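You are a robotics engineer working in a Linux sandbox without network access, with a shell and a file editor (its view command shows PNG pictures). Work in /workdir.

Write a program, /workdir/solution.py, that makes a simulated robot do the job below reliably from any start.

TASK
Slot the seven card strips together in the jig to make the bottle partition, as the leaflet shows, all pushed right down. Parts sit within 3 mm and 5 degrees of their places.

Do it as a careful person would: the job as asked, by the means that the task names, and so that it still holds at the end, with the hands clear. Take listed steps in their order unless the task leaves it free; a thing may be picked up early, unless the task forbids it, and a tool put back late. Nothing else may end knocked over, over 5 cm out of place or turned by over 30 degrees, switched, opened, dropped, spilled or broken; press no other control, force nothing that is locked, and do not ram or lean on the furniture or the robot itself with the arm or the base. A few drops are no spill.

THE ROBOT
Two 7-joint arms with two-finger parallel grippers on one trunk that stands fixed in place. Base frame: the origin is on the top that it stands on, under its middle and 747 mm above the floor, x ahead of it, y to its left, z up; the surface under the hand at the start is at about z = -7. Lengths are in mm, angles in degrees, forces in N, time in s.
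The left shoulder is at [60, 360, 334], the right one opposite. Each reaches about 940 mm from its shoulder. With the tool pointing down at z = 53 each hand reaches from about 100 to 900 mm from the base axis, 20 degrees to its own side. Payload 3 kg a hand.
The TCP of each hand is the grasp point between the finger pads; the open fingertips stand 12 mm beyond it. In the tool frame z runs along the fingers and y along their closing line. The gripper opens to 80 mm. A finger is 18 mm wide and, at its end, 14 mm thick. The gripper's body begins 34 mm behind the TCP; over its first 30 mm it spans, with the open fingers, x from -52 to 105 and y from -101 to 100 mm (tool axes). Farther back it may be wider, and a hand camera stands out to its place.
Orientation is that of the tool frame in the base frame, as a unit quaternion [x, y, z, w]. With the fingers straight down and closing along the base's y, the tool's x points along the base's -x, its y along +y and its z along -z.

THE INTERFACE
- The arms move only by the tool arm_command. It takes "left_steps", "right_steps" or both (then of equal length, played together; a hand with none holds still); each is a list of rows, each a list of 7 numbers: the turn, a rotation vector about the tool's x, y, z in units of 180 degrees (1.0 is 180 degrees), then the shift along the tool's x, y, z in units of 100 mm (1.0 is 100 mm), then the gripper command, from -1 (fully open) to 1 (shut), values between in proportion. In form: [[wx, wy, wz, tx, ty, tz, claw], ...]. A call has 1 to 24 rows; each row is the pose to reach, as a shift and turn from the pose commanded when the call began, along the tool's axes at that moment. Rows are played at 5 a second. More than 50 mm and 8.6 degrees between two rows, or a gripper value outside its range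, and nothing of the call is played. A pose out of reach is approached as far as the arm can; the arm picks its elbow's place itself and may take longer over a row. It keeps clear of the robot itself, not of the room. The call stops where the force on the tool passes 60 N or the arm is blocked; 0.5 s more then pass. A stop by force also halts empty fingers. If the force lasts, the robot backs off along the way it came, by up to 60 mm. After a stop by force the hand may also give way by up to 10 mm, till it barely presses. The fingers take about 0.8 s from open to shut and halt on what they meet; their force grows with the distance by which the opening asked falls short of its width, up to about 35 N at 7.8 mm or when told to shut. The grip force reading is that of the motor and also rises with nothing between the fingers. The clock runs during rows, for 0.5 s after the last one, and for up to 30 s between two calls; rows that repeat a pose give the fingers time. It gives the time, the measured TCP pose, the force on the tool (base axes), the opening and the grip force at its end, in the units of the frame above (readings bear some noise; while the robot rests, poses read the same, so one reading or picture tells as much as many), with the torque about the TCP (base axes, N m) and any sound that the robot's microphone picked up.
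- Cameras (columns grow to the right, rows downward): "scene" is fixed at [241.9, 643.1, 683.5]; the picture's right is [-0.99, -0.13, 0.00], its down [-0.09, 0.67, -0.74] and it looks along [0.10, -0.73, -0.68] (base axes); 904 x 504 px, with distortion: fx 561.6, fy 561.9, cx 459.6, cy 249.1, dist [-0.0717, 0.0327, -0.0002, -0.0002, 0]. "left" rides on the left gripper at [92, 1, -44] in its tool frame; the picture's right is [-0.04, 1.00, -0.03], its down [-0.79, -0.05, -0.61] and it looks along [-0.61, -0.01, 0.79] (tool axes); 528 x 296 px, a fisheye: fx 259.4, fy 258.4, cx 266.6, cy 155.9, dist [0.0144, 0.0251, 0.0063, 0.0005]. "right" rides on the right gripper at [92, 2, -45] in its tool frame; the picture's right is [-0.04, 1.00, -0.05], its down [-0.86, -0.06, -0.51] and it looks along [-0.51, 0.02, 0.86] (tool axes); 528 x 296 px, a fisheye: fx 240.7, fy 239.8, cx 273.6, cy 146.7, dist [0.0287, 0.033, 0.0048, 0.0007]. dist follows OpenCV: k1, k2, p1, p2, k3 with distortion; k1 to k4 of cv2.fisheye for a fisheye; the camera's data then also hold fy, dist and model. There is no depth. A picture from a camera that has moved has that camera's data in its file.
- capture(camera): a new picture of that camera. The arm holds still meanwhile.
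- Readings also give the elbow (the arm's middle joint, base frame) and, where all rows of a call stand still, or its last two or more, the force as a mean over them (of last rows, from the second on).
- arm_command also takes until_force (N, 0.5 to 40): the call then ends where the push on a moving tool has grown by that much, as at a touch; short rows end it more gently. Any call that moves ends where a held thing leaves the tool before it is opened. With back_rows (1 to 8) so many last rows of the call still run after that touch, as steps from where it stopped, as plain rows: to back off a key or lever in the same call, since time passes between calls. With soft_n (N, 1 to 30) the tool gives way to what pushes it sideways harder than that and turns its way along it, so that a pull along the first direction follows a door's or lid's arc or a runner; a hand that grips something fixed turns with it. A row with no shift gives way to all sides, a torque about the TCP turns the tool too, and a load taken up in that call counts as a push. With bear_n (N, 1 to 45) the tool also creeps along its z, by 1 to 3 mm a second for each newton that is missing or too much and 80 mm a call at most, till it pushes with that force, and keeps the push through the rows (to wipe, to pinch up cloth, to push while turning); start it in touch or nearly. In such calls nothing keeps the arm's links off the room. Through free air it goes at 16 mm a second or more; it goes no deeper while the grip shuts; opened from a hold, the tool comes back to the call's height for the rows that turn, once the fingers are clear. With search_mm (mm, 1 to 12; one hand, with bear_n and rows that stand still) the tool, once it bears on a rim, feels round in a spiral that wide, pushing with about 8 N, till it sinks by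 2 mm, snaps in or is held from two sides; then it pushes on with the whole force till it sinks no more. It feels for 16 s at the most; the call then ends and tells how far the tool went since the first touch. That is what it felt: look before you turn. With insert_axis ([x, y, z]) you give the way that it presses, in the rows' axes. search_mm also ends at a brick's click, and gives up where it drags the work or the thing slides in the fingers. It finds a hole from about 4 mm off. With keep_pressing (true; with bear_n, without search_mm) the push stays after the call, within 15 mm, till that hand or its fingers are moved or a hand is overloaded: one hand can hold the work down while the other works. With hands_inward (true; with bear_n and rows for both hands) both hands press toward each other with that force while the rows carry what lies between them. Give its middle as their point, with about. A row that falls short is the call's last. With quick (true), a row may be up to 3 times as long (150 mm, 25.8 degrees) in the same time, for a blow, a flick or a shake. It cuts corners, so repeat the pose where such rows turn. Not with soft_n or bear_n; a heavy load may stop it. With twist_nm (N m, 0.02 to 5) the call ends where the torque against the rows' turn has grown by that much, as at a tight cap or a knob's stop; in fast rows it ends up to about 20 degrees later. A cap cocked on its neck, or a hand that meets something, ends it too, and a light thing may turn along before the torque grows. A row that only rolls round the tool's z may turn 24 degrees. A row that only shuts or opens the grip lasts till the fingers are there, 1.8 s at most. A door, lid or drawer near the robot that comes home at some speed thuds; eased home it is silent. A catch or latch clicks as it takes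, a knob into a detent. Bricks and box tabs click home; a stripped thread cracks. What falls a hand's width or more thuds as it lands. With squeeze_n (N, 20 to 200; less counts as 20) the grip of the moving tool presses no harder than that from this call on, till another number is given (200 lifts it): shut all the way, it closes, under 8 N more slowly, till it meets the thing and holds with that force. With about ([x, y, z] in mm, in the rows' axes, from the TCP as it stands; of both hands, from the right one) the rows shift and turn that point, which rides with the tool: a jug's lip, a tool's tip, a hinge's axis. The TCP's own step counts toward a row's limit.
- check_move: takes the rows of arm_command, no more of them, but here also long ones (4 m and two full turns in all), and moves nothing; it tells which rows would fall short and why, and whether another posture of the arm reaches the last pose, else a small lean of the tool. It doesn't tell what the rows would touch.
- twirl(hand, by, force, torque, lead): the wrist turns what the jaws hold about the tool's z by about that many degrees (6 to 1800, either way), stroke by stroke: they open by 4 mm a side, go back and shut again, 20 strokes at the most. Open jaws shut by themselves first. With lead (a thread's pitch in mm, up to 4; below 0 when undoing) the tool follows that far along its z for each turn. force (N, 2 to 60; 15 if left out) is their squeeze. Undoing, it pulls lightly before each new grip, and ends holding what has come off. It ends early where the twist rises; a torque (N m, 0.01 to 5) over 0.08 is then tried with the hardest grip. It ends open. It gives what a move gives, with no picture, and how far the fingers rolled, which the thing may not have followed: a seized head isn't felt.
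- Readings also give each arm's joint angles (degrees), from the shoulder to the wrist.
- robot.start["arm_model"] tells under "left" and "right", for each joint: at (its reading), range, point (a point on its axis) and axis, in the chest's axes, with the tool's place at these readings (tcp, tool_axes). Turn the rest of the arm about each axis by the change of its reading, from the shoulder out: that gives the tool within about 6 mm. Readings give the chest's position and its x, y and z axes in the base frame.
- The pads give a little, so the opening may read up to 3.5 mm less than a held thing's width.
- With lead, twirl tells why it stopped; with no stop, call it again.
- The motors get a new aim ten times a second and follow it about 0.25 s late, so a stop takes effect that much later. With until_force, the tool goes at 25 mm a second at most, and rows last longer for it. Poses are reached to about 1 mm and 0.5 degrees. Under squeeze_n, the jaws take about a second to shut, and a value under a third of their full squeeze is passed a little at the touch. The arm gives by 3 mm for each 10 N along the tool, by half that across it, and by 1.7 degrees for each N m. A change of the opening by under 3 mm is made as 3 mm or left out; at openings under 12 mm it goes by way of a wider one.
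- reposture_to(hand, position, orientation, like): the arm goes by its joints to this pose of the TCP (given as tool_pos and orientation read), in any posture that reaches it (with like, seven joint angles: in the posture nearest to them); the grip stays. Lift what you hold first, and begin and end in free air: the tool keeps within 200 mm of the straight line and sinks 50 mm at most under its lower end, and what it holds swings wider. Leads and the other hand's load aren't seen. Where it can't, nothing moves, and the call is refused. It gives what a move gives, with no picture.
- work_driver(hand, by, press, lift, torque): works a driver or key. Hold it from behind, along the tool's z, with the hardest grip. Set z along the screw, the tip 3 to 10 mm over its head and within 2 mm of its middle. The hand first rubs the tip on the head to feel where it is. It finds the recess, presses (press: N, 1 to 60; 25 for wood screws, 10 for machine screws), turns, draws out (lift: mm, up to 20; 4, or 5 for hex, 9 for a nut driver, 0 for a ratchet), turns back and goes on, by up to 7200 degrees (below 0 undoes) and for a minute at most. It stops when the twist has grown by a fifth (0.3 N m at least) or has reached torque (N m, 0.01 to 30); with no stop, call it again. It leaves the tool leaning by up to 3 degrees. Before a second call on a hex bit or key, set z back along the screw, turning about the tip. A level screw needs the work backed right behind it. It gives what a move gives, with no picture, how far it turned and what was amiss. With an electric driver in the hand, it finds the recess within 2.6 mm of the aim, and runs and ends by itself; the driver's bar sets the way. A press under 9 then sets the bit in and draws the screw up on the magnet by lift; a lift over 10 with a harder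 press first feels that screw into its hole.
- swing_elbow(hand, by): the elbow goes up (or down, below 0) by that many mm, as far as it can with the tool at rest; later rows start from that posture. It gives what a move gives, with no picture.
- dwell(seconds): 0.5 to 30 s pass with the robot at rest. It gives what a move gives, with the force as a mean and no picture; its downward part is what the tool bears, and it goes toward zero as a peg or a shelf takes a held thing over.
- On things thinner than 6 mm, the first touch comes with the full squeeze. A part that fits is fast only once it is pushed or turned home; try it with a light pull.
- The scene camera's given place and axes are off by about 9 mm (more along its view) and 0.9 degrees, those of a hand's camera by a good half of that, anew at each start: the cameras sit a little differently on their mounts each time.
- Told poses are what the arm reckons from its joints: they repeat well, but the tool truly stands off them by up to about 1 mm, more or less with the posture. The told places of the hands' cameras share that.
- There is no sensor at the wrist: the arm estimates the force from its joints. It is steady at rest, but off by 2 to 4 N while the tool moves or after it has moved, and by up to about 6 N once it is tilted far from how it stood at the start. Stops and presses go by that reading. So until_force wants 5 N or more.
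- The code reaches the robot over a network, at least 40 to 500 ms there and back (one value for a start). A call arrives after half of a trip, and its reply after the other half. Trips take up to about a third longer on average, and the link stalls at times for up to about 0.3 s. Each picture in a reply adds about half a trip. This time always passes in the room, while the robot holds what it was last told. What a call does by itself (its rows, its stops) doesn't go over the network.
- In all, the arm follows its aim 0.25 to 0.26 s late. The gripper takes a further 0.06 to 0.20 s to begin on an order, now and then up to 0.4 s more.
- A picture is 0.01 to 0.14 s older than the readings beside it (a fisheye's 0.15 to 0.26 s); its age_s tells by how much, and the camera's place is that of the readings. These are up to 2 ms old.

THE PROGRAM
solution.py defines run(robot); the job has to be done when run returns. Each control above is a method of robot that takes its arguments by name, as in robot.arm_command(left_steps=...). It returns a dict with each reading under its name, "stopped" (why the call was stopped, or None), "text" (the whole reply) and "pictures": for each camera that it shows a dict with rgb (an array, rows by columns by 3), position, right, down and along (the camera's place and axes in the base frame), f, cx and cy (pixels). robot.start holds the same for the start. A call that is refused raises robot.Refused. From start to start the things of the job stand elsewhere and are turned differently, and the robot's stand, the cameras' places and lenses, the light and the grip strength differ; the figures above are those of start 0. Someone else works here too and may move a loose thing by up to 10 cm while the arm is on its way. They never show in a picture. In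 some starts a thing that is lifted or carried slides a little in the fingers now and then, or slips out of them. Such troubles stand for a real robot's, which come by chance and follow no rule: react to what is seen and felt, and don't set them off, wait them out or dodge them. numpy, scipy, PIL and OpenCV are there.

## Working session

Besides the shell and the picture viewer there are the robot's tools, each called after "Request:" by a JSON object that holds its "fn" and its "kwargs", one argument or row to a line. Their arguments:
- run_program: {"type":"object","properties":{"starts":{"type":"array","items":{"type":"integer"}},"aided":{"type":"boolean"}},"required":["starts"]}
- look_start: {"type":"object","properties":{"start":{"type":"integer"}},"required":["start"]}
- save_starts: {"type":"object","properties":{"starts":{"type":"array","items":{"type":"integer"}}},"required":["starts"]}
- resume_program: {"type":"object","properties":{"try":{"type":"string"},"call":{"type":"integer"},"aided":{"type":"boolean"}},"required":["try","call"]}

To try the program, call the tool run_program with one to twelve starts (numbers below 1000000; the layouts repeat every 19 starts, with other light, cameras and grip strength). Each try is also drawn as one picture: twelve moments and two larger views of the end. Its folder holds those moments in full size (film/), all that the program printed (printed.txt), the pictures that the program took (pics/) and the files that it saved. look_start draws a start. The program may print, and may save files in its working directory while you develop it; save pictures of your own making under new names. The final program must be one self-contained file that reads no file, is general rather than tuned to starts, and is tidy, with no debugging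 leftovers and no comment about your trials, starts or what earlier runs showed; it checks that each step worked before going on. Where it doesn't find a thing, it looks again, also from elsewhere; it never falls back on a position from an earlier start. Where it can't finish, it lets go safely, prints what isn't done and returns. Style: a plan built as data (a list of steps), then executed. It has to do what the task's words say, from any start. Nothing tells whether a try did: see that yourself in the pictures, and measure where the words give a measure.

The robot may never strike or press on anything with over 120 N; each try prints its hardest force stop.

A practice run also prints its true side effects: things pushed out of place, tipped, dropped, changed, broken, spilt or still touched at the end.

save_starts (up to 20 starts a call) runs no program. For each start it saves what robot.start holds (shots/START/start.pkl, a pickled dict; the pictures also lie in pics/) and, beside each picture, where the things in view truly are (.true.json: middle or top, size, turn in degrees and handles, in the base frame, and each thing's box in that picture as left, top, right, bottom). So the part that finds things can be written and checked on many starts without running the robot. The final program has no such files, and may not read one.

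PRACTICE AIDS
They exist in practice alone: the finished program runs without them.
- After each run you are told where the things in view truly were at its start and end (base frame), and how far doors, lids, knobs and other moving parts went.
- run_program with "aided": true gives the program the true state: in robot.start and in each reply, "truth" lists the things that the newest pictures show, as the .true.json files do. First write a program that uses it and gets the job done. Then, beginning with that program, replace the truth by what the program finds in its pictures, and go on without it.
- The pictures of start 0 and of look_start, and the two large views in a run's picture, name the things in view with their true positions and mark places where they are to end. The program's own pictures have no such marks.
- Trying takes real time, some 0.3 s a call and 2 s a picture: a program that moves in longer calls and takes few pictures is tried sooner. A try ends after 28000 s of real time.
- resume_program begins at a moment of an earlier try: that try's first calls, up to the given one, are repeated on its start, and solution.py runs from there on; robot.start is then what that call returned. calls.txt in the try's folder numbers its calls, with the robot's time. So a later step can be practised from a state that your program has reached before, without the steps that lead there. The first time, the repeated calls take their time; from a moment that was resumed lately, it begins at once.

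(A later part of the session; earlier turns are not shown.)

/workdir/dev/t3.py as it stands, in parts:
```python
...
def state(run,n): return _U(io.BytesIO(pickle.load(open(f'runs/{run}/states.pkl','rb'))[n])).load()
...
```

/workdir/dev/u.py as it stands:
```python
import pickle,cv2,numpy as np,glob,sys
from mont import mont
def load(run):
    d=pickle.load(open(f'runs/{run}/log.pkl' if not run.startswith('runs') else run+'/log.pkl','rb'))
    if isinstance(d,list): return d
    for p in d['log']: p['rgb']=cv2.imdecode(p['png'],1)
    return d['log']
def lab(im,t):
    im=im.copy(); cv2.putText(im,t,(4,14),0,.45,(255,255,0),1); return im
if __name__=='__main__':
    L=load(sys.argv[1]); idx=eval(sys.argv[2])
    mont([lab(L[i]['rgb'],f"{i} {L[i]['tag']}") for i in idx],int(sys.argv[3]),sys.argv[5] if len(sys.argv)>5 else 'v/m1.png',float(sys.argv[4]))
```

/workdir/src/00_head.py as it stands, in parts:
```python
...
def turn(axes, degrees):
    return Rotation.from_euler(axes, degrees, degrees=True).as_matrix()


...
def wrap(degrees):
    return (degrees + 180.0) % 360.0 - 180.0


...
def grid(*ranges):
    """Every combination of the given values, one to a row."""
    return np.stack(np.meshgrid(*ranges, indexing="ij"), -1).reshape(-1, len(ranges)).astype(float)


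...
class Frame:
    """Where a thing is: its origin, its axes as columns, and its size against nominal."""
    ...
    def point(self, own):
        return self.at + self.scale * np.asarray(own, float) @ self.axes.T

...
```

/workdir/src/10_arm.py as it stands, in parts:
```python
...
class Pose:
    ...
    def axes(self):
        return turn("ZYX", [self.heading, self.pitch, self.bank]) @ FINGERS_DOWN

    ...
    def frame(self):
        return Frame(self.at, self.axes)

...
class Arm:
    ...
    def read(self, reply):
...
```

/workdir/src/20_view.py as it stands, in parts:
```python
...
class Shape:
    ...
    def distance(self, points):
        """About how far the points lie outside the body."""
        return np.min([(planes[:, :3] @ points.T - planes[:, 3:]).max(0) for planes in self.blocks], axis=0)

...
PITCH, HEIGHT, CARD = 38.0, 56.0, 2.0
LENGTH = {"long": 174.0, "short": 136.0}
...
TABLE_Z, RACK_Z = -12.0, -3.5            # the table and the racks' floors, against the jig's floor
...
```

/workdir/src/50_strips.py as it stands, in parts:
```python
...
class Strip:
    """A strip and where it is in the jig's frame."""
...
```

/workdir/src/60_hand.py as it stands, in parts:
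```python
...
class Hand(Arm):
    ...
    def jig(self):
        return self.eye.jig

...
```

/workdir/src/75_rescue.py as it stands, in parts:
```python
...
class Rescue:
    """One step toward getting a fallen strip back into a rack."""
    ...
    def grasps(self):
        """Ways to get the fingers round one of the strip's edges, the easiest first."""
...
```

```bash
cd /workdir && sed -n 270,302p src/75_rescue.py; cat dev/build.py; cat dev/hook.py 2>/dev/null; ls dev; cat dev/x13.py dev/x14.py dev/x15.py; cat /tmp/d.py /tmp/l.py; cat dev/ed.py
```

```text
        return self.draw(list(free), until_force=15.0)

    def draw(self, moves, **manner):
        """Bear on the strip with the fingertips and take it through as many of the moves as the hand can follow."""
        options = []
        for hand, gap, pose, penalty in self.presses():
            tool, poses = hand.jig.inverse @ pose.frame, []
            for number, move in enumerate(moves):
                there = hand.jig @ move @ tool
                pose = Pose.of(there.at, there.axes)
                if gap == 0.0 and abs(move.yaw) > 20.0:
                    break
                if number % 3 == 0 and not hand.fits(pose.raised(3.0), gap, self.obstacles):
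                    poses = poses[:-2]
                    break
                poses.append(pose)
            options.append((penalty + self.job.whim() - len(poses), hand, gap, poses))
        _, hand, hand.opening, poses = min(options, key=lambda option: option[0] + 1000.0 * (len(option[3]) < 4))
        if len(poses) < 4:
            raise Trouble(f"the fingers cannot get at the fallen {self.kind} strip")
        say(f'{len(poses)}/{len(moves)}')  #dev
        hand.touch(poses[0], 6.0)
        sink = hand.aim.at[2] - poses[0].at[2]
        hand.play([pose.raised(sink) for pose in poses], **manner)
        hand.go(hand.aim.raised(20.0), 10.0)
        return moves[len(poses) - 1] @ self.frame

    def presses(self):
        """Ways to set the fingertips on the strip: the hand, the jaws' opening, the tool's pose and a penalty."""
        face = self.frame.point(grid(around(LENGTH[self.kind] / 2, 2.0), (-CARD / 2, CARD / 2), around(HEIGHT / 2, 2.0)))
        holds = [(80.0, side + skew, abs(skew) / 10.0) for side in (90.0, -90.0) for skew in (0.0, 20.0, -20.0)]
        holds += [(0.0, heading, 5.0) for heading in (0.0, 90.0, 180.0, -90.0)]
        for hand, along, (gap, heading, penalty) in itertools.product(self.hands, (0.0, -19.0, 19.0), holds):
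import sys,glob,pickle,base64
# usage: build.py dev1.py [dev2.py ...] [RUN:CALL]
src=''.join(open(f).read() for f in sorted(glob.glob('src/*.py')))
res=''
if sys.argv[1:]==['final']:
    src=''.join(l[6:] if l.startswith('#final') else l for l in src.splitlines(True) if not l.rstrip().endswith('#dev'))
    open('solution.py','w').write(src); compile(src,'solution.py','exec'); sys.exit()
for a in sys.argv[1:]:
    if ':' in a:
        run,n=a.split(':'); res="\nRESUME = %r\n"%base64.b64encode(pickle.load(open(f'runs/{run}/states.pkl','rb'))[int(n)])+f'RESUME_AT = {n}\n'
    else: src+='\n'+open(a).read()
open('solution.py','w').write(src+open('dev/hook.py').read()+res)
compile(open('solution.py').read(),'solution.py','exec')

DBG = {}; SHOWQ = False; SHOWT = False
np.set_printoptions(suppress=True, precision=2, linewidth=200)
import pickle as _pickle, time as _time, traceback as _tb
class _Spy:
    def __init__(s, robot):
        s._r = robot; s.start = robot.start; s.Refused = robot.Refused; s.log = []; s.lines = []; s.last = robot.start; s.tag = ''; s.n = 0; s.seen = []; s.drop_in = None; s.said = set()
        s.n = globals().get('RESUME_AT', 0); s.t0 = _time.time()
        if not s.n and ('left' not in s.start.get('pictures', {}) or 'right' not in s.start['pictures']):
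            s.start = dict(s.start); s.start['pictures'] = {c: robot.capture(camera=c)['pictures'][c] for c in ('left', 'right', 'scene')}
    def __getattr__(s, name):
        f = getattr(s._r, name)
        def call(**kw):
            fake = False
            if _time.time()-s.t0 > globals().get('LIMIT', 1500): raise KeyError('dev time limit')
            if name == 'arm_command' and s.drop_in is not None:
                key = [k for k in kw if k.endswith('_steps')][0]; rows = kw[key]
                if s.last[key[:-5]+'finger_gap'] < 4 and rows[0][6] == 1.0:
                    if s.drop_in < len(rows):
                        kw[key] = rows[:s.drop_in]+[row[:6]+[0.8] for row in (rows+rows[-1:]*2)[s.drop_in:s.drop_in+4]]; fake = True; s.drop_in = None
                    else: s.drop_in -= len(rows)
            r = f(**kw); s.n += 1
            if fake:
                r = dict(f(**{key: [[0, 0, 0, 0, 0, 0, 1.0]]*3})); s.n += 1; r['stopped'] = '): test drop, held thing left'
            if name == 'capture':
                c = kw['camera']; p = dict(r['pictures'][c]); p['side'] = c; p['tag'] = s.tag; p['n'] = s.n
                p['truth'] = r.get('truth'); p['read'] = {k: v for k, v in s.last.items() if k.startswith(('left_', 'right_'))}
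                p['eye'] = {h.side: (h.eye.first_guess.at, h.eye.first_guess.yaw, h.eye.first_guess.scale, h.eye.values.copy()) for h in _hands if h.eye}.get(c)
                p['png'] = cv2.imencode('.png', p.pop('rgb'))[1]
                s.log.append(p); s.lines.append(f'{s.n} capture {c} #{len(s.log)-1} {s.tag}')
            elif name == 'check_move':
                s.lines.append(f"{s.n} check {r['text'][:300]}")
            else:
                s.last = r
                for side in ('left', 'right'):
                    if side+'_steps' in kw or kw.get('hand') == side:
                        o = {k: v for k, v in kw.items() if not k.endswith('_steps')}
                        extra = [l for l in r['text'].split('\n') if not l.startswith(('left', 'right', 'time', 'chest', 'stopped', 'truth')) and l not in s.said]; s.said.update(extra)
                        P = Pose.of(r[side+'_tool_pos'], Rotation.from_quat(r[side+'_orientation']).as_matrix())
                        h = [h for h in _hands if h.side == side and h.eye]
                        J = Frame.level(h[0].jig.at, h[0].jig.yaw) if h else ORIGIN
                        f1 = lambda v: '['+' '.join('%.1f' % x for x in v)+']'
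                        tr = ''
                        T = [t for t in r.get('truth') or [] if 'strip' in t['name']]
                        if T:
                            t = min(T, key=lambda t: norm(t['centre']-P.at+15*UP))
                            if norm(t['centre']-P.at) < 70 and r[side+'_finger_gap'] < 4:
                                tr = ' in%s t%d' % (f1(turn('z', P.heading).T @ (t['centre']-P.at)), t['tilt']); T.remove(t)
                            for t in T:
                                key = (*t['centre'], t['tilt'])
                                if not any(np.abs(np.subtract(key, k)).max() < 1.5 for k in s.seen):
                                    s.seen.append(key); tr += ' NEW%s%s y%d t%d' % (t['name'][0], f1(J.inverse.point(t['centre'])), (t['yaw']-J.yaw+45) % 180-45, t['tilt'])
                        s.lines.append(f"{s.n} t{r['time']:.0f} {name[:3]} {side[0]} {f1(J.inverse.point(P.at))} h{wrap(P.heading-J.yaw):.1f} p{P.pitch:.1f} b{P.bank:.1f} F{f1(r[side+'_wrist_force'] @ J.axes)}{' T'+f1(10*np.array(r[side+'_torque']) @ J.axes) if SHOWT else ''} g{r[side+'_finger_gap']}{tr} {' '.join(f'{k[:5]}={v}' for k, v in o.items())} {('STOP '+r['stopped'].split('):')[-1][:40]) if r['stopped'] else ''} {extra or ''}" + (f" q{[round(x) for x in r[side+'_joint angles']]}" if SHOWQ else ''))
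            return r
        return call
_run = run
def run(robot):
    spy = _Spy(robot); t0 = _time.time(); c0 = _time.process_time()
    globals()['_spy'] = spy
    try:
        _run(spy)
    except Exception:
        print(_tb.format_exc()[-500:])
    finally:
        _pickle.dump({'log': spy.log, 'truth': robot.start.get('truth')}, open('log.pkl', 'wb'))
        open('trace.txt', 'w').write('\n'.join(spy.lines)+'\n')
        _score(); print('real %.0f cpu %.0f' % (_time.time()-t0, _time.process_time()-c0))
def say(t): print(t, end=' ')
def note(*a):
    _spy.lines.append('   # '+' '.join(str(x) for x in a))

_hands = []
_hi = Hand.__init__
def _hinit(self, *a):
    _hi(self, *a); _hands.append(self)
Hand.__init__ = _hinit

import io as _io, base64 as _b64
_states = {}
class _P(_pickle.Pickler):
    def persistent_id(self, o):
        if isinstance(o, type) and globals().get(o.__name__) is o and o is not Rotation: return o.__name__
        if o is _spy: return '_spy'
class _U(_pickle.Unpickler):
    def persistent_load(self, name): return globals()[name]
def checkpoint(what, label=''):
    f = _io.BytesIO(); _P(f).dump(what); _states[_spy.n] = f.getvalue(); note('CHECKPOINT', _spy.n, label)
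    _pickle.dump(_states, open('states.pkl', 'wb'))
def restore():
    if 'RESUME' not in globals(): return None
    what = _U(_io.BytesIO(_b64.b64decode(RESUME))).load()
    if not hasattr(what, 'rescues'): what.rescues = 0
    _hands[:] = (what[0] if isinstance(what, tuple) else what).hands
    return what
def _score():
    h = [h for h in _hands if h.eye]
    if not h: return
    T = [t for t in _spy._r.capture(camera='scene').get('truth') or [] if 'strip' in t['name']]
    J = Frame.level(h[0].jig.at, h[0].jig.yaw)
    if T: print('\nEND', ' '.join('%s%d,%d,%d/%d' % (t['name'][0], *J.inverse.point(t['centre']).round(), t['tilt']) for t in T))

_cases = []
def report(job, hand, spot, expected, strip):
    b = DBG.get('best'); T = {}
    for p in _spy.log[-4:]:
        for t in p['truth'] or []:
            if 'strip' in t['name']: T[tuple(t['centre'])] = t
    T = [dict(t, at=hand.jig.inverse.point(t['centre'])) for t in T.values()]
    T = [t for t in T if all(norm(t['at']-k.frame.at) > 7 for k in job.loose+job.seated)]
    _cases.append(dict(tag=_spy.tag, kinds=job.missing_kinds(), spot=spot, T=T, racks={k: (f.at, f.axes) for k, f in job.racks.items()}, **{n: [(q.kind, q.frame.at, q.frame.axes) for q in L] for n, L in dict(loose=job.loose, seated=job.seated, expected=expected).items()}))
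    _pickle.dump(_cases, open('cases.pkl', 'wb'))
    if b:
        t = min(T, key=lambda t: norm(t['at']-b.frame.at), default=None); tilt = np.degrees(np.arccos(b.frame.axes[2, 2]))
        bad = t and (norm(t['at']-b.frame.at) > 3.5 or abs(t['tilt']-tilt) > 8)
        m = '<%s%d,%d,%d t%d y%d w%d%s>' % ('' if strip else 'NONE ', *b.frame.at, tilt, b.frame.yaw, DBG['worth'], ' TRUE %d,%d,%d t%d' % (*t['at'], t['tilt']) if bad else '' if t else '?')
        say(m); note(m)

if 'before' not in globals():
    def before(job, step): pass
a1.py
a2.py
a3.py
a4.py
a5.py
a6.py
a7.py
a8.py
aided1.py
base.py
build.py
e1.py
e2.py
e3.py
e4.py
e5.py
e6.py
e7.py
e8.py
ed.py
f1.py
f2.py
g1.py
g2.py
g3.py
g4.py
g5.py
g6.py
g7.py
hook.py
j1.py
j2.py
job1.py
lib.py
mont.py
p.py
s1.py
slips.py
t1.py
t2.py
t3.py
t4.py
t5.py
t6.py
t7.py
tr.py
u.py
x1.py
x10.py
x11.py
x12.py
x13.py
x14.py
x15.py
x2.py
x3.py
x4.py
x5.py
x6.py
x7.py
x8.py
x8h.py
x9.py

def _stop(self, *a): raise KeyError('needs pushing')
Rescue.slide = Rescue.drag = Rescue.lay_flat = _stop

def drop(job, kind, x, y, z, yaw, bank=0.0):
    place = Strip(kind, Frame.level([x, y, 28], yaw))
    strip, grip, source, target = job.choose([s for s in job.loose if s.kind == kind], place)
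    job.loose.remove(strip); load = Load(grip, source); hand = grip.hand
    hand.go(load.drawn(90.0), 15.0); home = load.grip.pose(target.nudged([0, 0, 0, bank*np.cos(np.radians(target.yaw-yaw)), 0, 0], -28*UP))
    hand.visit(home.raised(90.0)); hand.go(home.raised(z), 15.0)
    hand.opening = 80.0 if bank else 10.0; hand.play([hand.aim]*5 + hand.path(home.raised(90.0), 15.0))
    return place
def rescue(job, near, expected, rounds=2):
    for i in range(rounds):
        job.again = near, expected, i; checkpoint(job, 'search'); del job.again
        job.rescues = 1+2*i
        strip = job.search(near, expected)
        if not strip: return
        job.found = strip; checkpoint(job, 'found'); del job.found
        try:
            frame = Rescue(job, strip).act()
            if not frame:
                job.find_strips(); print('OK' if not job.missing_kinds() else 'MISSING')
                if not job.missing_kinds(): return True
                frame = job.busy_hand.tool
        except Trouble as t:
            print(t); frame = strip.frame; job.busy_hand.let_go()
        near, expected = frame.at, [strip, Strip(strip.kind, frame)]
def run(robot):
    job = restore()
    if 'found' in vars(job):
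        print(Rescue(job, vars(job).pop('found')).act())
        if not DROPS: return
        job.find_strips()
    if 'again' in vars(job):
        if not rescue(job, *vars(job).pop('again')[:2], ROUNDS): return
    for d in DROPS:
        place = drop(job, *d)
        if not rescue(job, place.frame.at, [], ROUNDS): return
ROUNDS = 2

def before(job, step):
    if not hasattr(job, 'drops'):
        rng = np.random.default_rng(int(abs(job.robot.start['pictures']['scene']['position'][0])*1000))
        job.drops = {k: int(rng.integers(10, 23)) for k in range(7) if rng.random() < 0.7}
    job.robot.drop_in = None
    if step.action is Job.slot_in:
        i = len(job.seated)
        if not job.drops and not job.upset: return True
        if i in job.drops: job.robot.drop_in = job.drops.pop(i); print(f'\nD{i}', end=' ')
Job.inspect = lambda self: None
def attempt(action, *arguments):
    try: action(*arguments)
    except Trouble as t:
        if 'test drop' not in str(t): say('!'+str(t)[-32:])
        return False
    return True
_say0 = None
def _quiet(t):
    if not (t[0] == 'p' and t[1] in '-0123456789' or t[0] in 'ls' and t[1] in 'LR'): print(t, end=' ')
_run0 = run
def run(robot):
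    globals()['say'] = _quiet
    try: _run0(robot)
    except KeyError as e: print(e)
LIMIT = 2600
DROPS=[]
LIMIT=3000
def sub(f,a,b):
    s=open(f).read(); assert s.count(a)==1,(f,a,s.count(a)); open(f,'w').write(s.replace(a,b))
```

View /workdir/start0/pics/000_scene.png

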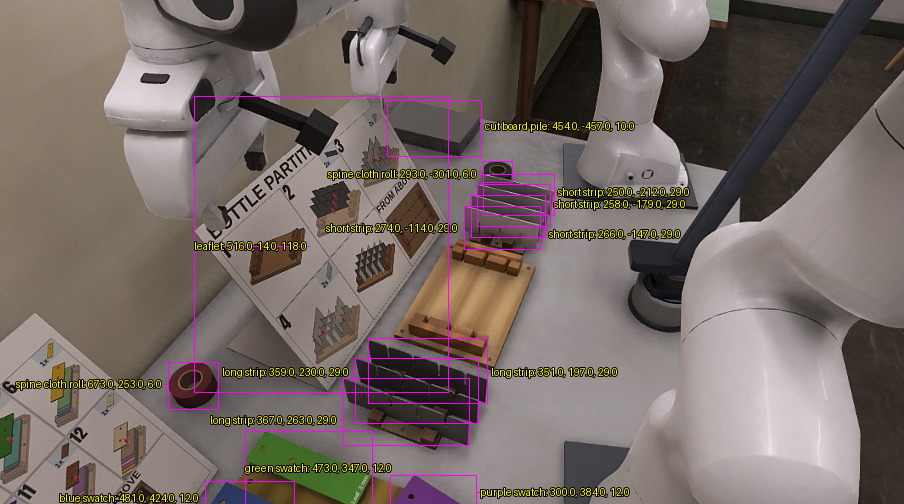

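```bash
cd /workdir && python3 dev/build.py final && wc -l solution.py && ls runs | tail -30 | tr '\n' ' '; echo; for f in runs/07[3-8]*/printed.txt; do if grep -q lift $f; then echo "== $f"; tr '\n' ' ' < $f | grep -o '<[^<]*> lift[^<]*' | cut -c1-150; fi; done; cat dev/g5.py dev/g6.py dev/t3.py
```

```text
1721 solution.py
071_start126 072_start50 073_start52 074_start126 075_start131 075_start132 075_start133 075_start134 075_start135 075_start136 075_start137 075_start138 075_start139 075_start140 075_start141 075_start142 076_start138 077_start138 078_start143 078_start144 078_start145 078_start146 078_start147 078_start148 078_start149 078_start150 078_start151 078_start154 078_start157 078_start158 
== runs/073_start52/printed.txt
<2,26,15 t92 y-76 w38?> liftl,-38,0,28,65,8,0 the fingers did not get round the fallen long strip 
<-28,24,15 t93 y-71 w39?> liftl,-73,0,34,59,15,0 g18 g1.5 OK real 144 cpu 25 
== runs/074_start126/printed.txt
== runs/075_start138/printed.txt
<8,-128,19 t77 y0 w18?> liftr,0,15,22,-67,10,270 g20 g0.0 hand Setback: the fingers do not hold the short strip. Setback: neither hand gets a view of 
== runs/076_start138/printed.txt
== runs/078_start143/printed.txt
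<0,124,5 t53 y0 w28> liftr,73,15,12,-42,15,0 g12 g2.1  D4 !ded pose is now the measured one  D6 The partition is made, with all seven strips right dow
== runs/078_start145/printed.txt
<-10,174,11 t90 y-11 w30> liftr,-15,0,28,-62,12,90 ! does not reach [206. 178. 132.] 
<-10,174,11 t89 y-10 w30> liftr,15,0,28,62,12,270 ! does not reach [205. 178. 132.] 
<-10,174,11 t89 y-11 w30> liftl,73,0,22,-68,10,0 g17 g0.8  D4 ! short strip slid in the fingers  D5  END l-37,1,29/3 l0,0,29/0 l38,0,29/0 s0,19,29/0 s
== runs/078_start146/printed.txt
<2,19,14 t91 y-77 w30> liftr,38,15,28,-64,8,0 ! get round the fallen long strip 
<-29,19,14 t92 y-73 w33> liftr,38,15,28,-65,8,0 g14 g0.8  D1 
<-19,88,38 t81 y-46 w26> liftr,0,0,34,-46,20,0 ! does not reach [243. 116. 139.] 
<-19,88,37 t81 y-47 w28> liftr,15,0,34,-30,20,270 g10 g1.7 hand  D2 
<-59,35,14 t118 y-69 w33> liftr,0,0,22,68,10,270 ! does not reach [196. 153. 115.] 
<-59,35,14 t118 y-69 w34> liftr,0,30,34,-56,15,90 g19 g1.7 hand hand  D3 
== runs/078_start147/printed.txt
<0,60,19 t96 y125 w33?> liftr,15,15,34,46,15,270 g14 g1.0 hand  D2 
<-3,-184,27 t53 y0 w23?> liftr,73,15,22,-31,20,0 g6 g0.0 !ngers do not hold the long strip 
== runs/078_start148/printed.txt
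<56,-24,13 t110 y-64 w36> liftl,0,0,12,57,15,180 g12 g1.9 hand  D2 
== runs/078_start149/printed.txt
<-3,49,17 t96 y127 w36> liftr,15,0,34,47,15,270 g16 g1.3 hand  D1 
<14,75,42 t64 y-123 w33> liftl,-38,0,12,-51,15,0 g4 g1.8  D3 
<0,100,28 t12 y179 w15> liftr,19,0,0,-12,20,0 g2 g1.3  D6 The partition is made, with all seven strips right down.  END l-34,0,27/2 l35,0,27/0 l0,0,27
== runs/078_start150/printed.txt
<2,23,15 t93 y-70 w35?> liftl,-38,0,22,71,8,0 g16 g0.0 !ngers do not hold the long strip 
== runs/078_start151/printed.txt
<5,-195,11 t89 y-2 w23> liftl,-15,0,28,62,12,90 g0 g0.0 hand !ngers do not hold the long strip 
== runs/078_start158/printed.txt
<-6,91,25 t89 y140 w28> liftl,38,0,28,62,12,0 g18 g1.2  D2  D3 
<-1,179,35 t32 y179 w24?> liftr,19,0,12,20,20,0 g4 g3.3 part  D5  D6 The partition is made, with all seven strips right down.  END l36,1,27/1 l-38,1,2
exec(open('dev/t3.py').read())
job=state(sys.argv[1],int(sys.argv[2])); t=time.time()
for g in itertools.islice(Rescue(job,job.found).grasps(),5): print(g.info,round(g.opening),round(time.time()-t,1))
print(time.time()-t)
exec(open('dev/t3.py').read())
from collections import Counter
job=state(sys.argv[1],int(sys.argv[2])); s=job.found
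print(s.kind,s.frame.at,Rotation.from_matrix(s.frame.axes).as_euler('ZYX',degrees=True),[(q.kind,q.frame.at.round()) for q in job.loose],job.racks['left'].at,job.hands[0].jig.at,job.hands[0].jig.yaw)
F=Hand.fits; Hand.fits=lambda *a:True
G=list(Rescue(job,s).grasps()); Hand.fits=F
O=job.obstacles; firm=job.firm+TABLE
C=Counter()
for g in G:
    h=g.grip.hand
    w=why(h,g.pose,0.0,firm) or why(h,g.pose,g.opening,O) or why(h,g.pose.backed(30),g.opening,O)
    if w=='obst': w='table' if not h.fits(g.pose,0,TABLE) else 'firm' if not h.fits(g.pose,0,firm) else 'others' if not h.fits(g.pose,g.opening,OTHERS_ROOM) else 'obst'
    C[g.info[0],g.info[3],g.info[-1],w]+=1
for side in SIDES: print(side,*['%s%d:%s'%(k[0],k[1],k[3]) for k in sorted(C,key=str) if k[2]==side])
exec(open('dev/lib.py').read())
import io
class _U(pickle.Unpickler):
    def persistent_load(self,name): return globals().get(name)
def state(run,n): return _U(io.BytesIO(pickle.load(open(f'runs/{run}/states.pkl','rb'))[n])).load()
def say(*a): pass
note=say
class R: pass
def fake(n,seated=7):
    for m in (n,n+19,n+95,n+114):
        try: J=true_jig(truth(m))
        except Exception: J=None
        if J: break
    r=R(); r.start=start(n); job=Job(r)
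    if J is None: J={6:Frame.level([298,-129,9],-14,.95),11:Frame.level([307,56,3],0,.95),17:Frame.level([348,-45,3],0,.93),2:Frame.level([356,50,3],0,.95),14:Frame.level([289,-113,5],-8,.95)}[n]; print('guess',n)
    for h in job.hands: h.eye=Eye(J)
    job.racks={'left':Frame.level([0,200/J.scale,0]),'right':Frame.level([0,-205/J.scale,0])}
    P=[s.arguments[0] for s in make_plan() if s.action is Job.slot_in]
    job.seated=P[:seated]
    job.loose=[Strip('long' if side=='left' else 'short',rack@Frame.level([0,y,24.5])) for side,rack in job.racks.items() for y in RACK_SLOTS[side]]
    return job
def why(hand,pose,gap,obstacles):
    s=hand.span(pose)
    if hand.strain(pose)>=0.9: return 'roll' if abs(hand.roll(pose))>138 else 'near' if s<300 else 'far'
    e=[norm(v) for v in hand.evasions(pose)]
    if sum(e)>=5: return ['leaf','own','other','trunk'][int(np.argmax(e))]
    if not hand.fits(pose,gap,obstacles): return 'feet' if not hand.fits(pose,gap,ROBOT_FEET.placed(hand.jig.inverse)) else 'obst'
if __name__=='__main__' and sys.argv[0].endswith('t3.py'):
  for n in range(19):
    job=fake(n,6); O=job.obstacles; print(n,job.hands[0].jig.at.round(),round(job.hands[0].jig.yaw),round(job.hands[0].jig.scale,2))
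    for h in job.hands:
      for sense in (1,-1):
        out=[]
        for y in around(76,38):
            t=Tipping(h,y,sense); w=[(i,why(h,p,TIPPING_GAP,O)) for i,p in enumerate(t.keys)]; w=[f'{b}{a}' for a,b in w if b]
            out.append(w[0] if w else 'OK')
        print('   ',h.side[0],sense,*out,end=' |')
    print()
```

```bash
cd /workdir && cat dev/lib.py | head -40; for s in 144 146 147 148 150 151 157; do echo $s $(grep 'CHECKPOINT.*found' runs/078_start$s/trace.txt | awk '{print $3}' | tr '\n' ' '); done; cat dev/t7.py; ls runs/078_start144 runs/078_start144/film
```

```text
import sys,glob,json,re,time; sys.path.insert(0,'dev')
for f in sorted(glob.glob('src/*.py')): exec(compile(open(f).read(),f,'exec'))
from u import *
np.set_printoptions(suppress=True,linewidth=200,precision=2)
def start(n): return pickle.load(open(f'shots/{n}/start.pkl','rb'))
def truth(n):
    o={}
    for f in glob.glob(f'shots/{n}/pics/*.true.json'):
        d=json.load(open(f)); d=d if isinstance(d,list) else d.get('things',d)
        for t in d: o[tuple(t['centre'])]=t
    return list(o.values())
def true_jig(T):
    T=[t for t in T if 'strip' in t['name']]
    if len(T)!=7: return None
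    C=np.array([t['centre'] for t in T]); yaw=np.median([(t['yaw']+90)%180-90 for t in T]); M=turn('z',yaw)
    q=C@M; q=q[np.argsort(q[:,1])]
    s=np.mean([t['size'][0]/(174 if 'long' in t['name'] else 136) for t in T])
    return Frame.level(M@[(np.median(q[:4,0])+np.median(q[4:,0]))/2,(q[:4,1].sum()+205*4+q[4:,1].sum()-600)/7,q[:,2].mean()-24*s],yaw,s)
def draw(view,shape,frame,others=NOTHING,sc=2,col=(0,255,0),im=None,spacing=3):
    if im is None: im=cv2.resize((255*(view.picture['rgb']/255)**.7).astype(np.uint8),None,fx=sc,fy=sc,interpolation=cv2.INTER_CUBIC)
    p,_=view.sample(shape,frame,others,spacing)
    for u,v in (view.project(frame.point(p))+.5)*sc-.5: im[int(round(v)),int(round(u))]=col
    return im
def tool(p):
    r=p['read']; s=p['side']; return Frame(np.array(r[s+'_tool_pos']),Rotation.from_quat(r[s+'_orientation']).as_matrix()), r[s+'_finger_gap']
HOME=Frame.level([0,0,0])
def rect(view,o,ex,ey,xr,yr,res=0.12,g=5):
    xs=np.arange(xr[0],xr[1],res); ys=np.arange(yr[1],yr[0],-res)
    P=o+xs[None,:,None]*np.array(ex,float)+ys[:,None,None]*np.array(ey,float)
    im=cv2.remap(view.picture['rgb'].astype(np.float32),view.project(P).astype(np.float32),None,cv2.INTER_CUBIC)
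    im=np.clip(255*(np.maximum(im,0)/np.percentile(im,99))**.7,0,255).astype(np.uint8)
    for x in np.arange(np.ceil(xr[0]/g)*g,xr[1],g):
        for y in np.arange(np.ceil(yr[0]/g)*g,yr[1],g):
            cv2.circle(im,(int((x-xr[0])/res),int((yr[1]-y)/res)),2 if x%(2*g)==0 and y%(2*g)==0 else 1,(255,0,0) if x==0 or y==0 else (0,255,0),-1)
    return im
DBG={}
def eye_of(p):
    at,yaw,s,v=p['eye']; e=Eye(Frame.level(at,yaw,s)); e.values=v; e.jig=e.frames(v,ORIGIN)[0]; return e
def view_of(p): return eye_of(p).view(p,*tool(p))
144 122
146 118 153 249 284 406 441 662
147 124 282 949
148 137 279
150 123 159
151 253 302
157 111
exec(open('dev/t3.py').read())
def F(x,y,z,yaw,lean,slope=0): return Frame(np.array([x,y,z],float),turn('ZYX',[yaw,slope,lean]))
CASES=[('brR+','short',F(0,-124,18,0,105),3,[-154]),('brR-','short',F(5,-127,19,0,-77),3,[-256]),('lastR','short',F(0,-215,11.5,0,90),6,None),
 ('lastR-','short',F(0,-190,11.5,0,-90),6,None),('top','short',F(5,-30,57,5,90),3,[-154]),('brL','long',F(0,125,18,10,-105),1,[166,234]),('brLn','long',F(0,122,8,10,-125),2,[166,200,234]),
 ('lastL','long',F(0,195,11.5,5,90),2,[166,200,234]),('plate','long',F(0,10,1,40,90),0,[166]),('comb','long',F(0,10,21.2,85,90),0,[166]),('outR','short',F(0,-290,0,0,115),3,[-256]),('outL','long',F(0,270,0,0,-115),0,[234])]
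print('  ',*['%-9s'%c[0] for c in CASES])
for n in map(int,sys.argv[1:]):
    out=[]
    for name,kind,f,seated,gone in CASES:
        job=fake(n,seated); job.rescues=1
        if n==5: job.hands=job.hands[1:]
        job.loose=[s for s in job.loose if gone and all(abs(s.frame.at[1]*job.hands[0].jig.scale-y)>17 for y in gone) and (seated<3 or s.kind=='short')]
        g=next(Rescue(job,Strip(kind,f)).grasps(),None)
        out.append('%-9s'%('%s%d/%d%s'%(g.info[0],abs(g.info[4]),g.info[5],'tebe'[g.side//90]) if g else '-'))
    print('%2d'%n,*out,flush=True)
runs/078_start144:
calls.txt
cases.pkl
film
film.png
log.pkl
pics
printed.txt
solution.py
states.pkl
trace.txt

runs/078_start144/film:
00_0s.png
01_21s.png
02_32s.png
03_53s.png
04_66s.png
05_84s.png
06_98s.png
07_121s.png
08_139s.png
09_164s.png
10_184s.png
11_216s.png
```

```bash
cd /workdir && cat > dev/g8.py <<'EOF'
exec(open('dev/t3.py').read())
for a in sys.argv[1:]:
    run,n=a.split(':'); job=state(run,int(n)); s=job.found
    e=Rotation.from_matrix(s.frame.axes).as_euler('ZYX',degrees=True)
    print(a,s.kind,s.frame.at.round(),e.round(),'seated',len(job.seated),'loose',[(q.kind[0],round(q.frame.at[1])) for q in job.loose],'jig',job.hands[0].jig.at.round(),round(job.hands[0].jig.yaw))
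    g=next(Rescue(job,s).grasps(),None); L=job.loose; job.loose=[]
    h=list(itertools.islice(Rescue(job,s).grasps(),3))
    print('    now',g and g.info,'| without loose',[x.info for x in h],flush=True)
EOF
for a in 078_start144:122 078_start146:662 078_start147:949 078_start148:279 078_start150:159 078_start151:253 078_start151:302 078_start157:111; do python3 dev/g8.py $a > /tmp/g8_$(echo $a | tr ':' '_').txt & done; wait; cat /tmp/g8_078*.txt; grep CHECKPOINT runs/078_start147/trace.txt | tr '\n' ' ' | cut -c1-900; nproc
```

```text
078_start144:122 long [ 0. -8.  2.] [-30.   0.  90.] seated 0 loose [('l', 205), ('l', 239), ('s', -261), ('s', -227), ('s', -159), ('s', -193)] jig [306.  59.   2.] 5
    now None | without loose []
078_start146:662 short [  -1. -125.    4.] [180.   0.  58.] seated 3 loose [('s', -236), ('s', -271), ('s', -169)] jig [282.  39.   6.] -7
    now None | without loose []
078_start147:949 long [  -2. -201.   14.] [180.  -1.  92.] seated 2 loose [('s', 209), ('s', 175), ('s', -164), ('s', -231)] jig [ 290. -110.   11.] -8
    now None | without loose []
078_start148:279 long [ -32. -197.   11.] [  2. -14. -90.] seated 2 loose [('s', -230), ('s', 238), ('s', 204), ('s', 170)] jig [331.  -7.   3.] -1
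    now None | without loose [('l', 73.0, 0.0, 22.0, 68, 10.0, 180), ('r', 73.0, 15.0, 28.0, 62, 10.0, 180), ('l', 73.0, 15.0, 28.0, 62, 10.0, 180)]
078_start150:159 long [38. 38. 17.] [-73.   9.  93.] seated 0 loose [('l', 216), ('l', 250), ('s', -205), ('s', -171), ('s', -239), ('s', -273)] jig [343. -50.   5.] 9
    now None | without loose [('r', 0.0, 0.0, 22.0, 59, 15.0, 270), ('r', 0.0, 0.0, 28.0, 53, 12.0, 270), ('r', 15.0, 0.0, 28.0, 53, 12.0, 270)]
078_start151:253 long [   5. -196.   11.] [ -2.   0. -90.] seated 2 loose [('s', 180), ('s', 214), ('s', 248), ('s', -237)] jig [273.  24.   1.] -13
    now ('l', -15.0, 0.0, 28.0, 62, 12.0, 90) | without loose [('l', -15.0, 0.0, 28.0, 62, 12.0, 90), ('l', -15.0, 0.0, 28.0, 62, 10.0, 90), ('l', 0.0, 0.0, 28.0, 62, 12.0, 90)]
078_start151:302 long [  90. -209.    3.] [168.  -8.  92.] seated 2 loose [('s', 180), ('s', 248), ('s', 214), ('s', -240)] jig [273.  24.   1.] -13
    now None | without loose []
078_start157:111 long [-25.  20.  15.] [-76.   8.  92.] seated 1 loose [('s', -190), ('s', -223), ('s', -156), ('s', -257), ('l', 167)] jig [ 357. -394.    4.] 13
    now None | without loose [('r', -15.0, -15.0, 12.0, 70, 8.0, 270), ('r', 15.0, 15.0, 12.0, -70, 8.0, 90)]
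   # CHECKPOINT 0 find the jig    # CHECKPOINT 64 find the strips    # CHECKPOINT 79 slot in the far long strip    # CHECKPOINT 93 slot in the far long strip    # CHECKPOINT 108 search    # CHECKPOINT 124 found    # CHECKPOINT 174 search    # CHECKPOINT 202 slot in the middle long strip    # CHECKPOINT 228 slot in the near long strip    # CHECKPOINT 242 slot in the near long strip    # CHECKPOINT 257 search    # CHECKPOINT 282 found    # CHECKPOINT 306 search    # CHECKPOINT 423 slot in the near long strip    # CHECKPOINT 438 search    # CHECKPOINT 558 slot in the near long strip    # CHECKPOINT 573 search    # CHECKPOINT 686 slot in the near long strip    # CHECKPOINT 701 search    # CHECKPOINT 821 slot in the near long strip    # CHECKPOINT 836 search    # CHECKPOINT 949 found 
2
```

```bash
cd /workdir && cat > dev/g9.py <<'EOF'
exec(open('dev/t3.py').read())
from scipy.optimize import linprog
def tops(ground,face):
    zs=np.arange(TABLE_Z,58,0.5)
    P=np.concatenate([np.repeat(face[:,None,:2],len(zs),1),np.broadcast_to(zs[:,None],(len(face),len(zs),1))],-1)
    return np.where(ground.distance(P.reshape(-1,3)).reshape(len(face),-1)<=0,zs,TABLE_Z).max(1)
def rested(kind,frame,ground):
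    face=frame.point(grid(np.linspace(-1,1,31)*LENGTH[kind]/2,0,np.linspace(-1,1,15)*HEIGHT/2))
    h=tops(ground,face)
    if (h-face[:,2]).max()>6: return None
    rows=np.column_stack([(face-frame.at)[:,:2],np.ones(len(face))])
    a,b,z=linprog([0,0,1],-rows,-h,bounds=(None,None)).x
    tilt=Rotation.align_vectors(np.array([-a,-b,1])*np.sign(frame.axes[2,1]),frame.axes[:,1])[0].as_matrix()
    return Frame(np.array([*frame.at[:2],z+1]),tilt@frame.axes)
for a in sys.argv[1:]:
    run,n=a.split(':'); job=state(run,int(n)); s=job.found; print(a)
    K=job.known
    for d in (0,90,180,270):
        way=turn('z',s.frame.yaw+d)[:,0]; f=s.frame; out=[]
        for k in range(1,25):
            f=rested(s.kind,Frame(f.at+5*way,f.axes),K)
            if f is None or f.at[2]<-10: out.append('stop%d'%(5*k)); break
            if k%2==0:
                g=next(Rescue(job,Strip(s.kind,f)).grasps(),None)
                if g: out.append('%d:%s%d/%d%s'%(5*k,g.info[0],abs(g.info[4]),g.info[5],'tebe'[g.side//90]))
        print('  ',round(wrap(s.frame.yaw+d)),*out,flush=True)
EOF
time (OMP_NUM_THREADS=1 python3 dev/g9.py 078_start144:122 078_start146:662 078_start147:949 078_start148:279 > /tmp/a.txt & OMP_NUM_THREADS=1 python3 dev/g9.py 078_start150:159 078_start151:253 078_start151:302 078_start157:111 > /tmp/b.txt; wait); cat /tmp/a.txt /tmp/b.txt
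```

```text
078_start144:122
   -30
   60 stop20
   150
   -120 stop5
078_start146:662
   180 stop10
   -90 stop5
   0 stop10
   90 stop5
078_start147:949
   180 50:l67/8e
   -90 stop5
   0
   90 stop15
078_start148:279
   2 10:l62/12e 20:l62/12e 30:l62/12e 40:l62/12e 50:l62/8e 60:l42/15e 70:l49/12e 80:r56/15e 90:r67/8e
   92 60:l64/10b stop70
   -178 20:r67/10e 30:r67/8e stop110
   -88 stop5
078_start150:159
   -73 10:l71/8t 20:l68/8t stop25
   17 30:l53/12t 40:l54/8t 50:l22/15t 60:l20/12t stop95
   107 20:r67/8e 30:r66/10e 40:r65/12e 50:r65/12e 60:l56/12t 70:l53/15t 80:r66/12t 90:l49/15e stop95
   -163 10:r71/8t 20:l71/8t 30:l71/8t 40:l62/8t 50:l70/8t 60:l68/8t 70:l58/12t stop75
078_start151:253
   -2 10:l62/12e 20:l62/12e 30:l43/20e 40:l51/15e 50:l45/8e
   88 10:l62/12e 20:l62/12e 30:l62/12e 40:l68/10e 50:l55/10b stop60
   178 10:l62/12e 20:l68/10e 30:r68/10t 50:l66/12e 60:l67/8e
   -92 stop10
078_start151:302
   168 40:r51/8e 50:r50/15e 60:r49/15e 70:l62/12e 80:r68/10e 90:r68/10e 100:l68/10e 110:r68/10t 120:r68/10t
   -102 stop10
   -12 stop55
   78 40:l70/10e 50:l71/8e 60:l70/8e stop65
078_start157:111
   -76 stop5
   14 stop20
   104 stop60
   -166 stop15
real	3m14.521s
user	6m20.793s
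sys	0m2.123s
```

```bash
cd /workdir && grep -l "no longer stands\|stands in a rack" runs/*/printed.txt; echo ---; grep -h -o "Setback: [^.]*" runs/*/printed.txt | sed 's/[0-9][0-9]*/N/g' | cut -c1-110 | sort | uniq -c | sort -rn | head -20; echo; for r in 148 146 145; do grep -n -B4 -A2 "STOP.*\(force\|60\)" runs/078_start$r/trace.txt | grep -v "^--" | grep -B4 -A2 "STOP" | tail -0; grep "STOP" runs/078_start$r/trace.txt | sed 's/.*STOP/STOP/' | cut -c1-44 | sed 's/[0-9][0-9]*/N/g' | sort | uniq -c; done
```

```text
runs/058_start44/printed.txt
runs/058_start50/printed.txt
runs/061_start121/printed.txt
runs/062_start119/printed.txt
runs/078_start147/printed.txt
---
    168 Setback: there is no room to tip up the fallen long strip
     58 Setback: the fingers cannot get at the fallen long strip
     14 Setback: the left arm does not reach [ N
     13 Setback: row N steps farther than a row can; nothing moved
     12 Setback: a short strip slid in the fingers
     10 Setback: neither hand gets a view of the work
      8 Setback: the jig is not to be found
      8 Setback: a short strip no longer stands where it did
      7 Setback: no long strip stands in a rack
      7 Setback: a long strip no longer stands where it did
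      6 Setback: the right arm was stopped: the held thing left the tool; the commanded pose is now the measured one
      6 Setback: a long strip slipped out of the fingers
      5 Setback: the right arm does not reach [ N
      5 Setback: the left arm was stopped: the held thing left the tool; the commanded pose is now the measured one
      3 Setback: the right arm was stopped: test drop, held thing left
      3 Setback: the left arm was stopped: the arm was blocked; the commanded pose is now the measured one
      3 Setback: a long strip slid in the fingers
      2 Setback: the left arm was stopped: test drop, held thing left
      2 Setback: the fingers lost the edge of the strip that they were tipping up
      2 Setback: the fingers do not hold the short strip

      2 STOP  test drop, held thing left 
      2 STOP  the force on the tool changed by as mu
      1 STOP  the force on the tool passed its limit
      4 STOP  test drop, held thing left 
      6 STOP  the force on the tool changed by as mu
      1 STOP  the force on the tool passed its limit
      4 STOP  test drop, held thing left 
     15 STOP  the force on the tool changed by as mu
      1 STOP  the force on the tool passed its limit
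```

```bash
cd /workdir && for r in 148 146 145; do echo == $r; grep -B5 -A2 "passed its limit" runs/078_start$r/trace.txt | cut -c1-170; done; for r in 058_start44 058_start50 061_start121 062_start119; do echo $r; cut -c1-150 runs/$r/printed.txt | head -4; done
```

```text
== 148
   # CHECKPOINT 137 found
138 t237 arm l [38.5 -30.7 104.8] h-64.2 p-0.9 b11.9 F[0.8 1.2 3.9] g36.0   
139 t241 arm l [39.1 -31.6 51.4] h-64.1 p-0.8 b11.8 F[1.8 1.6 1.3] g36.0 until=8.0  
140 t244 arm l [44.4 -29.2 21.9] h-64.2 p-0.9 b11.9 F[0.4 0.8 1.6] g36.0 until=6.0  
141 t245 arm l [49.0 -29.3 31.2] h-63.9 p-1.0 b13.7 F[8.6 5.2 21.1] g11.9 NEWl[56.9 -24.4 19.6] y116 t134   
142 t246 arm l [49.4 -28.6 36.9] h-63.7 p-1.1 b13.6 F[-2.1 1.1 7.0] g1.9 in[-1.2 2.3 -10.3] t166  STOP  the force on the tool passed its limit  ['stops so far: 1, the har
143 t249 arm l [49.6 -28.1 345.1] h-63.6 p-1.0 b13.5 F[1.1 1.4 1.6] g1.9 in[-1.3 3.2 -9.5] t167   
144 t252 arm l [67.3 155.9 416.2] h-89.2 p-80.1 b0.1 F[0.6 -4.0 -3.5] g1.9 in[9.2 0.3 -3.6] t101   
== 146
306 t622 arm l [36.2 168.6 343.2] h-179.8 p-0.0 b-0.1 F[-1.3 1.1 1.1] g1.1 in[38.9 0.1 -19.7] t3   
307 t625 arm l [36.4 169.0 144.4] h-179.8 p-0.1 b-0.2 F[-1.5 0.1 0.6] g1.1 in[39.2 -0.5 -19.9] t3   
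308 t626 arm l [35.9 168.0 144.5] h179.9 p0.1 b0.1 F[-1.4 -0.1 0.7] g1.1 in[39.5 -0.1 -20.0] t3   
309 t631 arm l [36.3 168.5 66.6] h179.9 p0.1 b0.1 F[-1.4 0.2 1.3] g1.1 in[39.0 0.2 -20.1] t3 until=8.0  
310 t632 arm l [36.3 168.4 59.1] h179.9 p0.1 b0.1 F[0.1 2.0 1.2] g1.1 in[39.0 0.1 -19.6] t3 until=8.0  
311 t635 arm l [36.5 167.6 44.0] h179.9 p0.1 b0.2 F[0.2 -0.6 4.7] g1.1 in[39.2 -0.7 -19.5] t2 until=8.0 STOP  the force on the tool passed its limit  ['stops so far: 1, t
312 t638 arm l [36.2 167.4 44.0] h179.9 p0.1 b-0.0 F[-3.2 0.7 4.5] g1.1 in[38.8 0.1 -19.5] t2   
313 t639 arm l [36.3 167.4 44.0] h180.0 p0.1 b-0.0 F[-4.7 1.7 5.4] g1.1 in[38.9 0.0 -19.5] t2 until=8.0 STOP  the force on the tool changed by as muc 
== 145
387 t658 arm r [-0.4 18.5 84.2] h30.1 p-0.3 b0.1 F[-0.5 -2.3 -0.5] g0.0 in[1.0 0.2 -54.3] t1   
388 t659 arm r [-37.8 18.6 84.8] h30.1 p-0.4 b0.1 F[-0.1 -0.9 -0.4] g0.0 in[-9.7 -16.7 -55.9] t3   
389 t661 arm r [-37.9 18.8 70.0] h30.1 p-0.3 b0.1 F[-0.6 -1.0 1.9] g0.0 in[-9.7 -16.9 -41.1] t3 until=8.0 STOP  the force on the tool changed by as muc 
390 t663 arm r [-37.9 19.4 69.8] h29.6 p0.1 b-0.1 F[-3.1 -5.2 13.6] g0.0 in[-9.3 -16.7 -40.9] t3   
391 t666 arm r [-38.0 19.6 69.6] h29.6 p-0.1 b-0.1 F[-4.0 -6.7 24.9] g0.0 in[-9.4 -16.9 -40.7] t3   
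392 t666 arm r [-38.5 18.8 69.7] h29.7 p0.3 b-0.1 F[0.2 0.2 -0.4] g0.0 in[-8.6 -16.4 -40.8] t2  STOP  the force on the tool passed its limit  ['stops so far: 1, the harde
393 t668 arm r [-37.5 20.3 69.1] h29.7 p-0.3 b0.2 F[-5.3 -8.6 29.9] g0.0 in[-10.6 -18.1 -40.2] t2   
394 t670 arm r [-38.2 19.5 83.8] h29.7 p-0.1 b0.1 F[-1.3 -0.2 -0.2] g0.0 in[-9.7 -17.7 -54.9] t2   
058_start44
lL0.3 
DROP1 Setback: a long strip slipped out of the fingers.
<0,0,29 t0 y-89 w16> p-0.4,-0.3,-0.6 
DROP2 Setback: row 1 steps farther than a row can; nothing moved.
058_start50

DROP0 Setback: a long strip slipped out of the fingers.
<38,0,28 t0 y-90 w18> p0.0,0.2,0.2 
DROP1 Setback: the right arm was stopped: test drop, held thing left.
061_start121
lL0.0 lR0.0 lR-0.5 sL0.9 p0.6,0.5,0.6 sL0.6 p0.6,0.6,0.4 Setback: the left arm was stopped: the held thing left the tool; the commanded pose is now th
Setback: a short strip no longer stands where it did.
Setback: a short strip no longer stands where it did.
Setback: a short strip no longer stands where it did.
062_start119
Setback: the right arm was stopped: the held thing left the tool; the commanded pose is now the measured one.
Setback: a long strip no longer stands where it did.
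Setback: the right arm was stopped: the held thing left the tool; the commanded pose is now the measured one.
<9,213,31 t43 y179 w18?> lift <-4,201,37 t4 y179 w15?> lift <0,200,37 t5 y179 w12?> <-102,296,9 t43 y179 w4?> <80,-18,49 t126 y-65 w5?> <108,-90,40 t1
```

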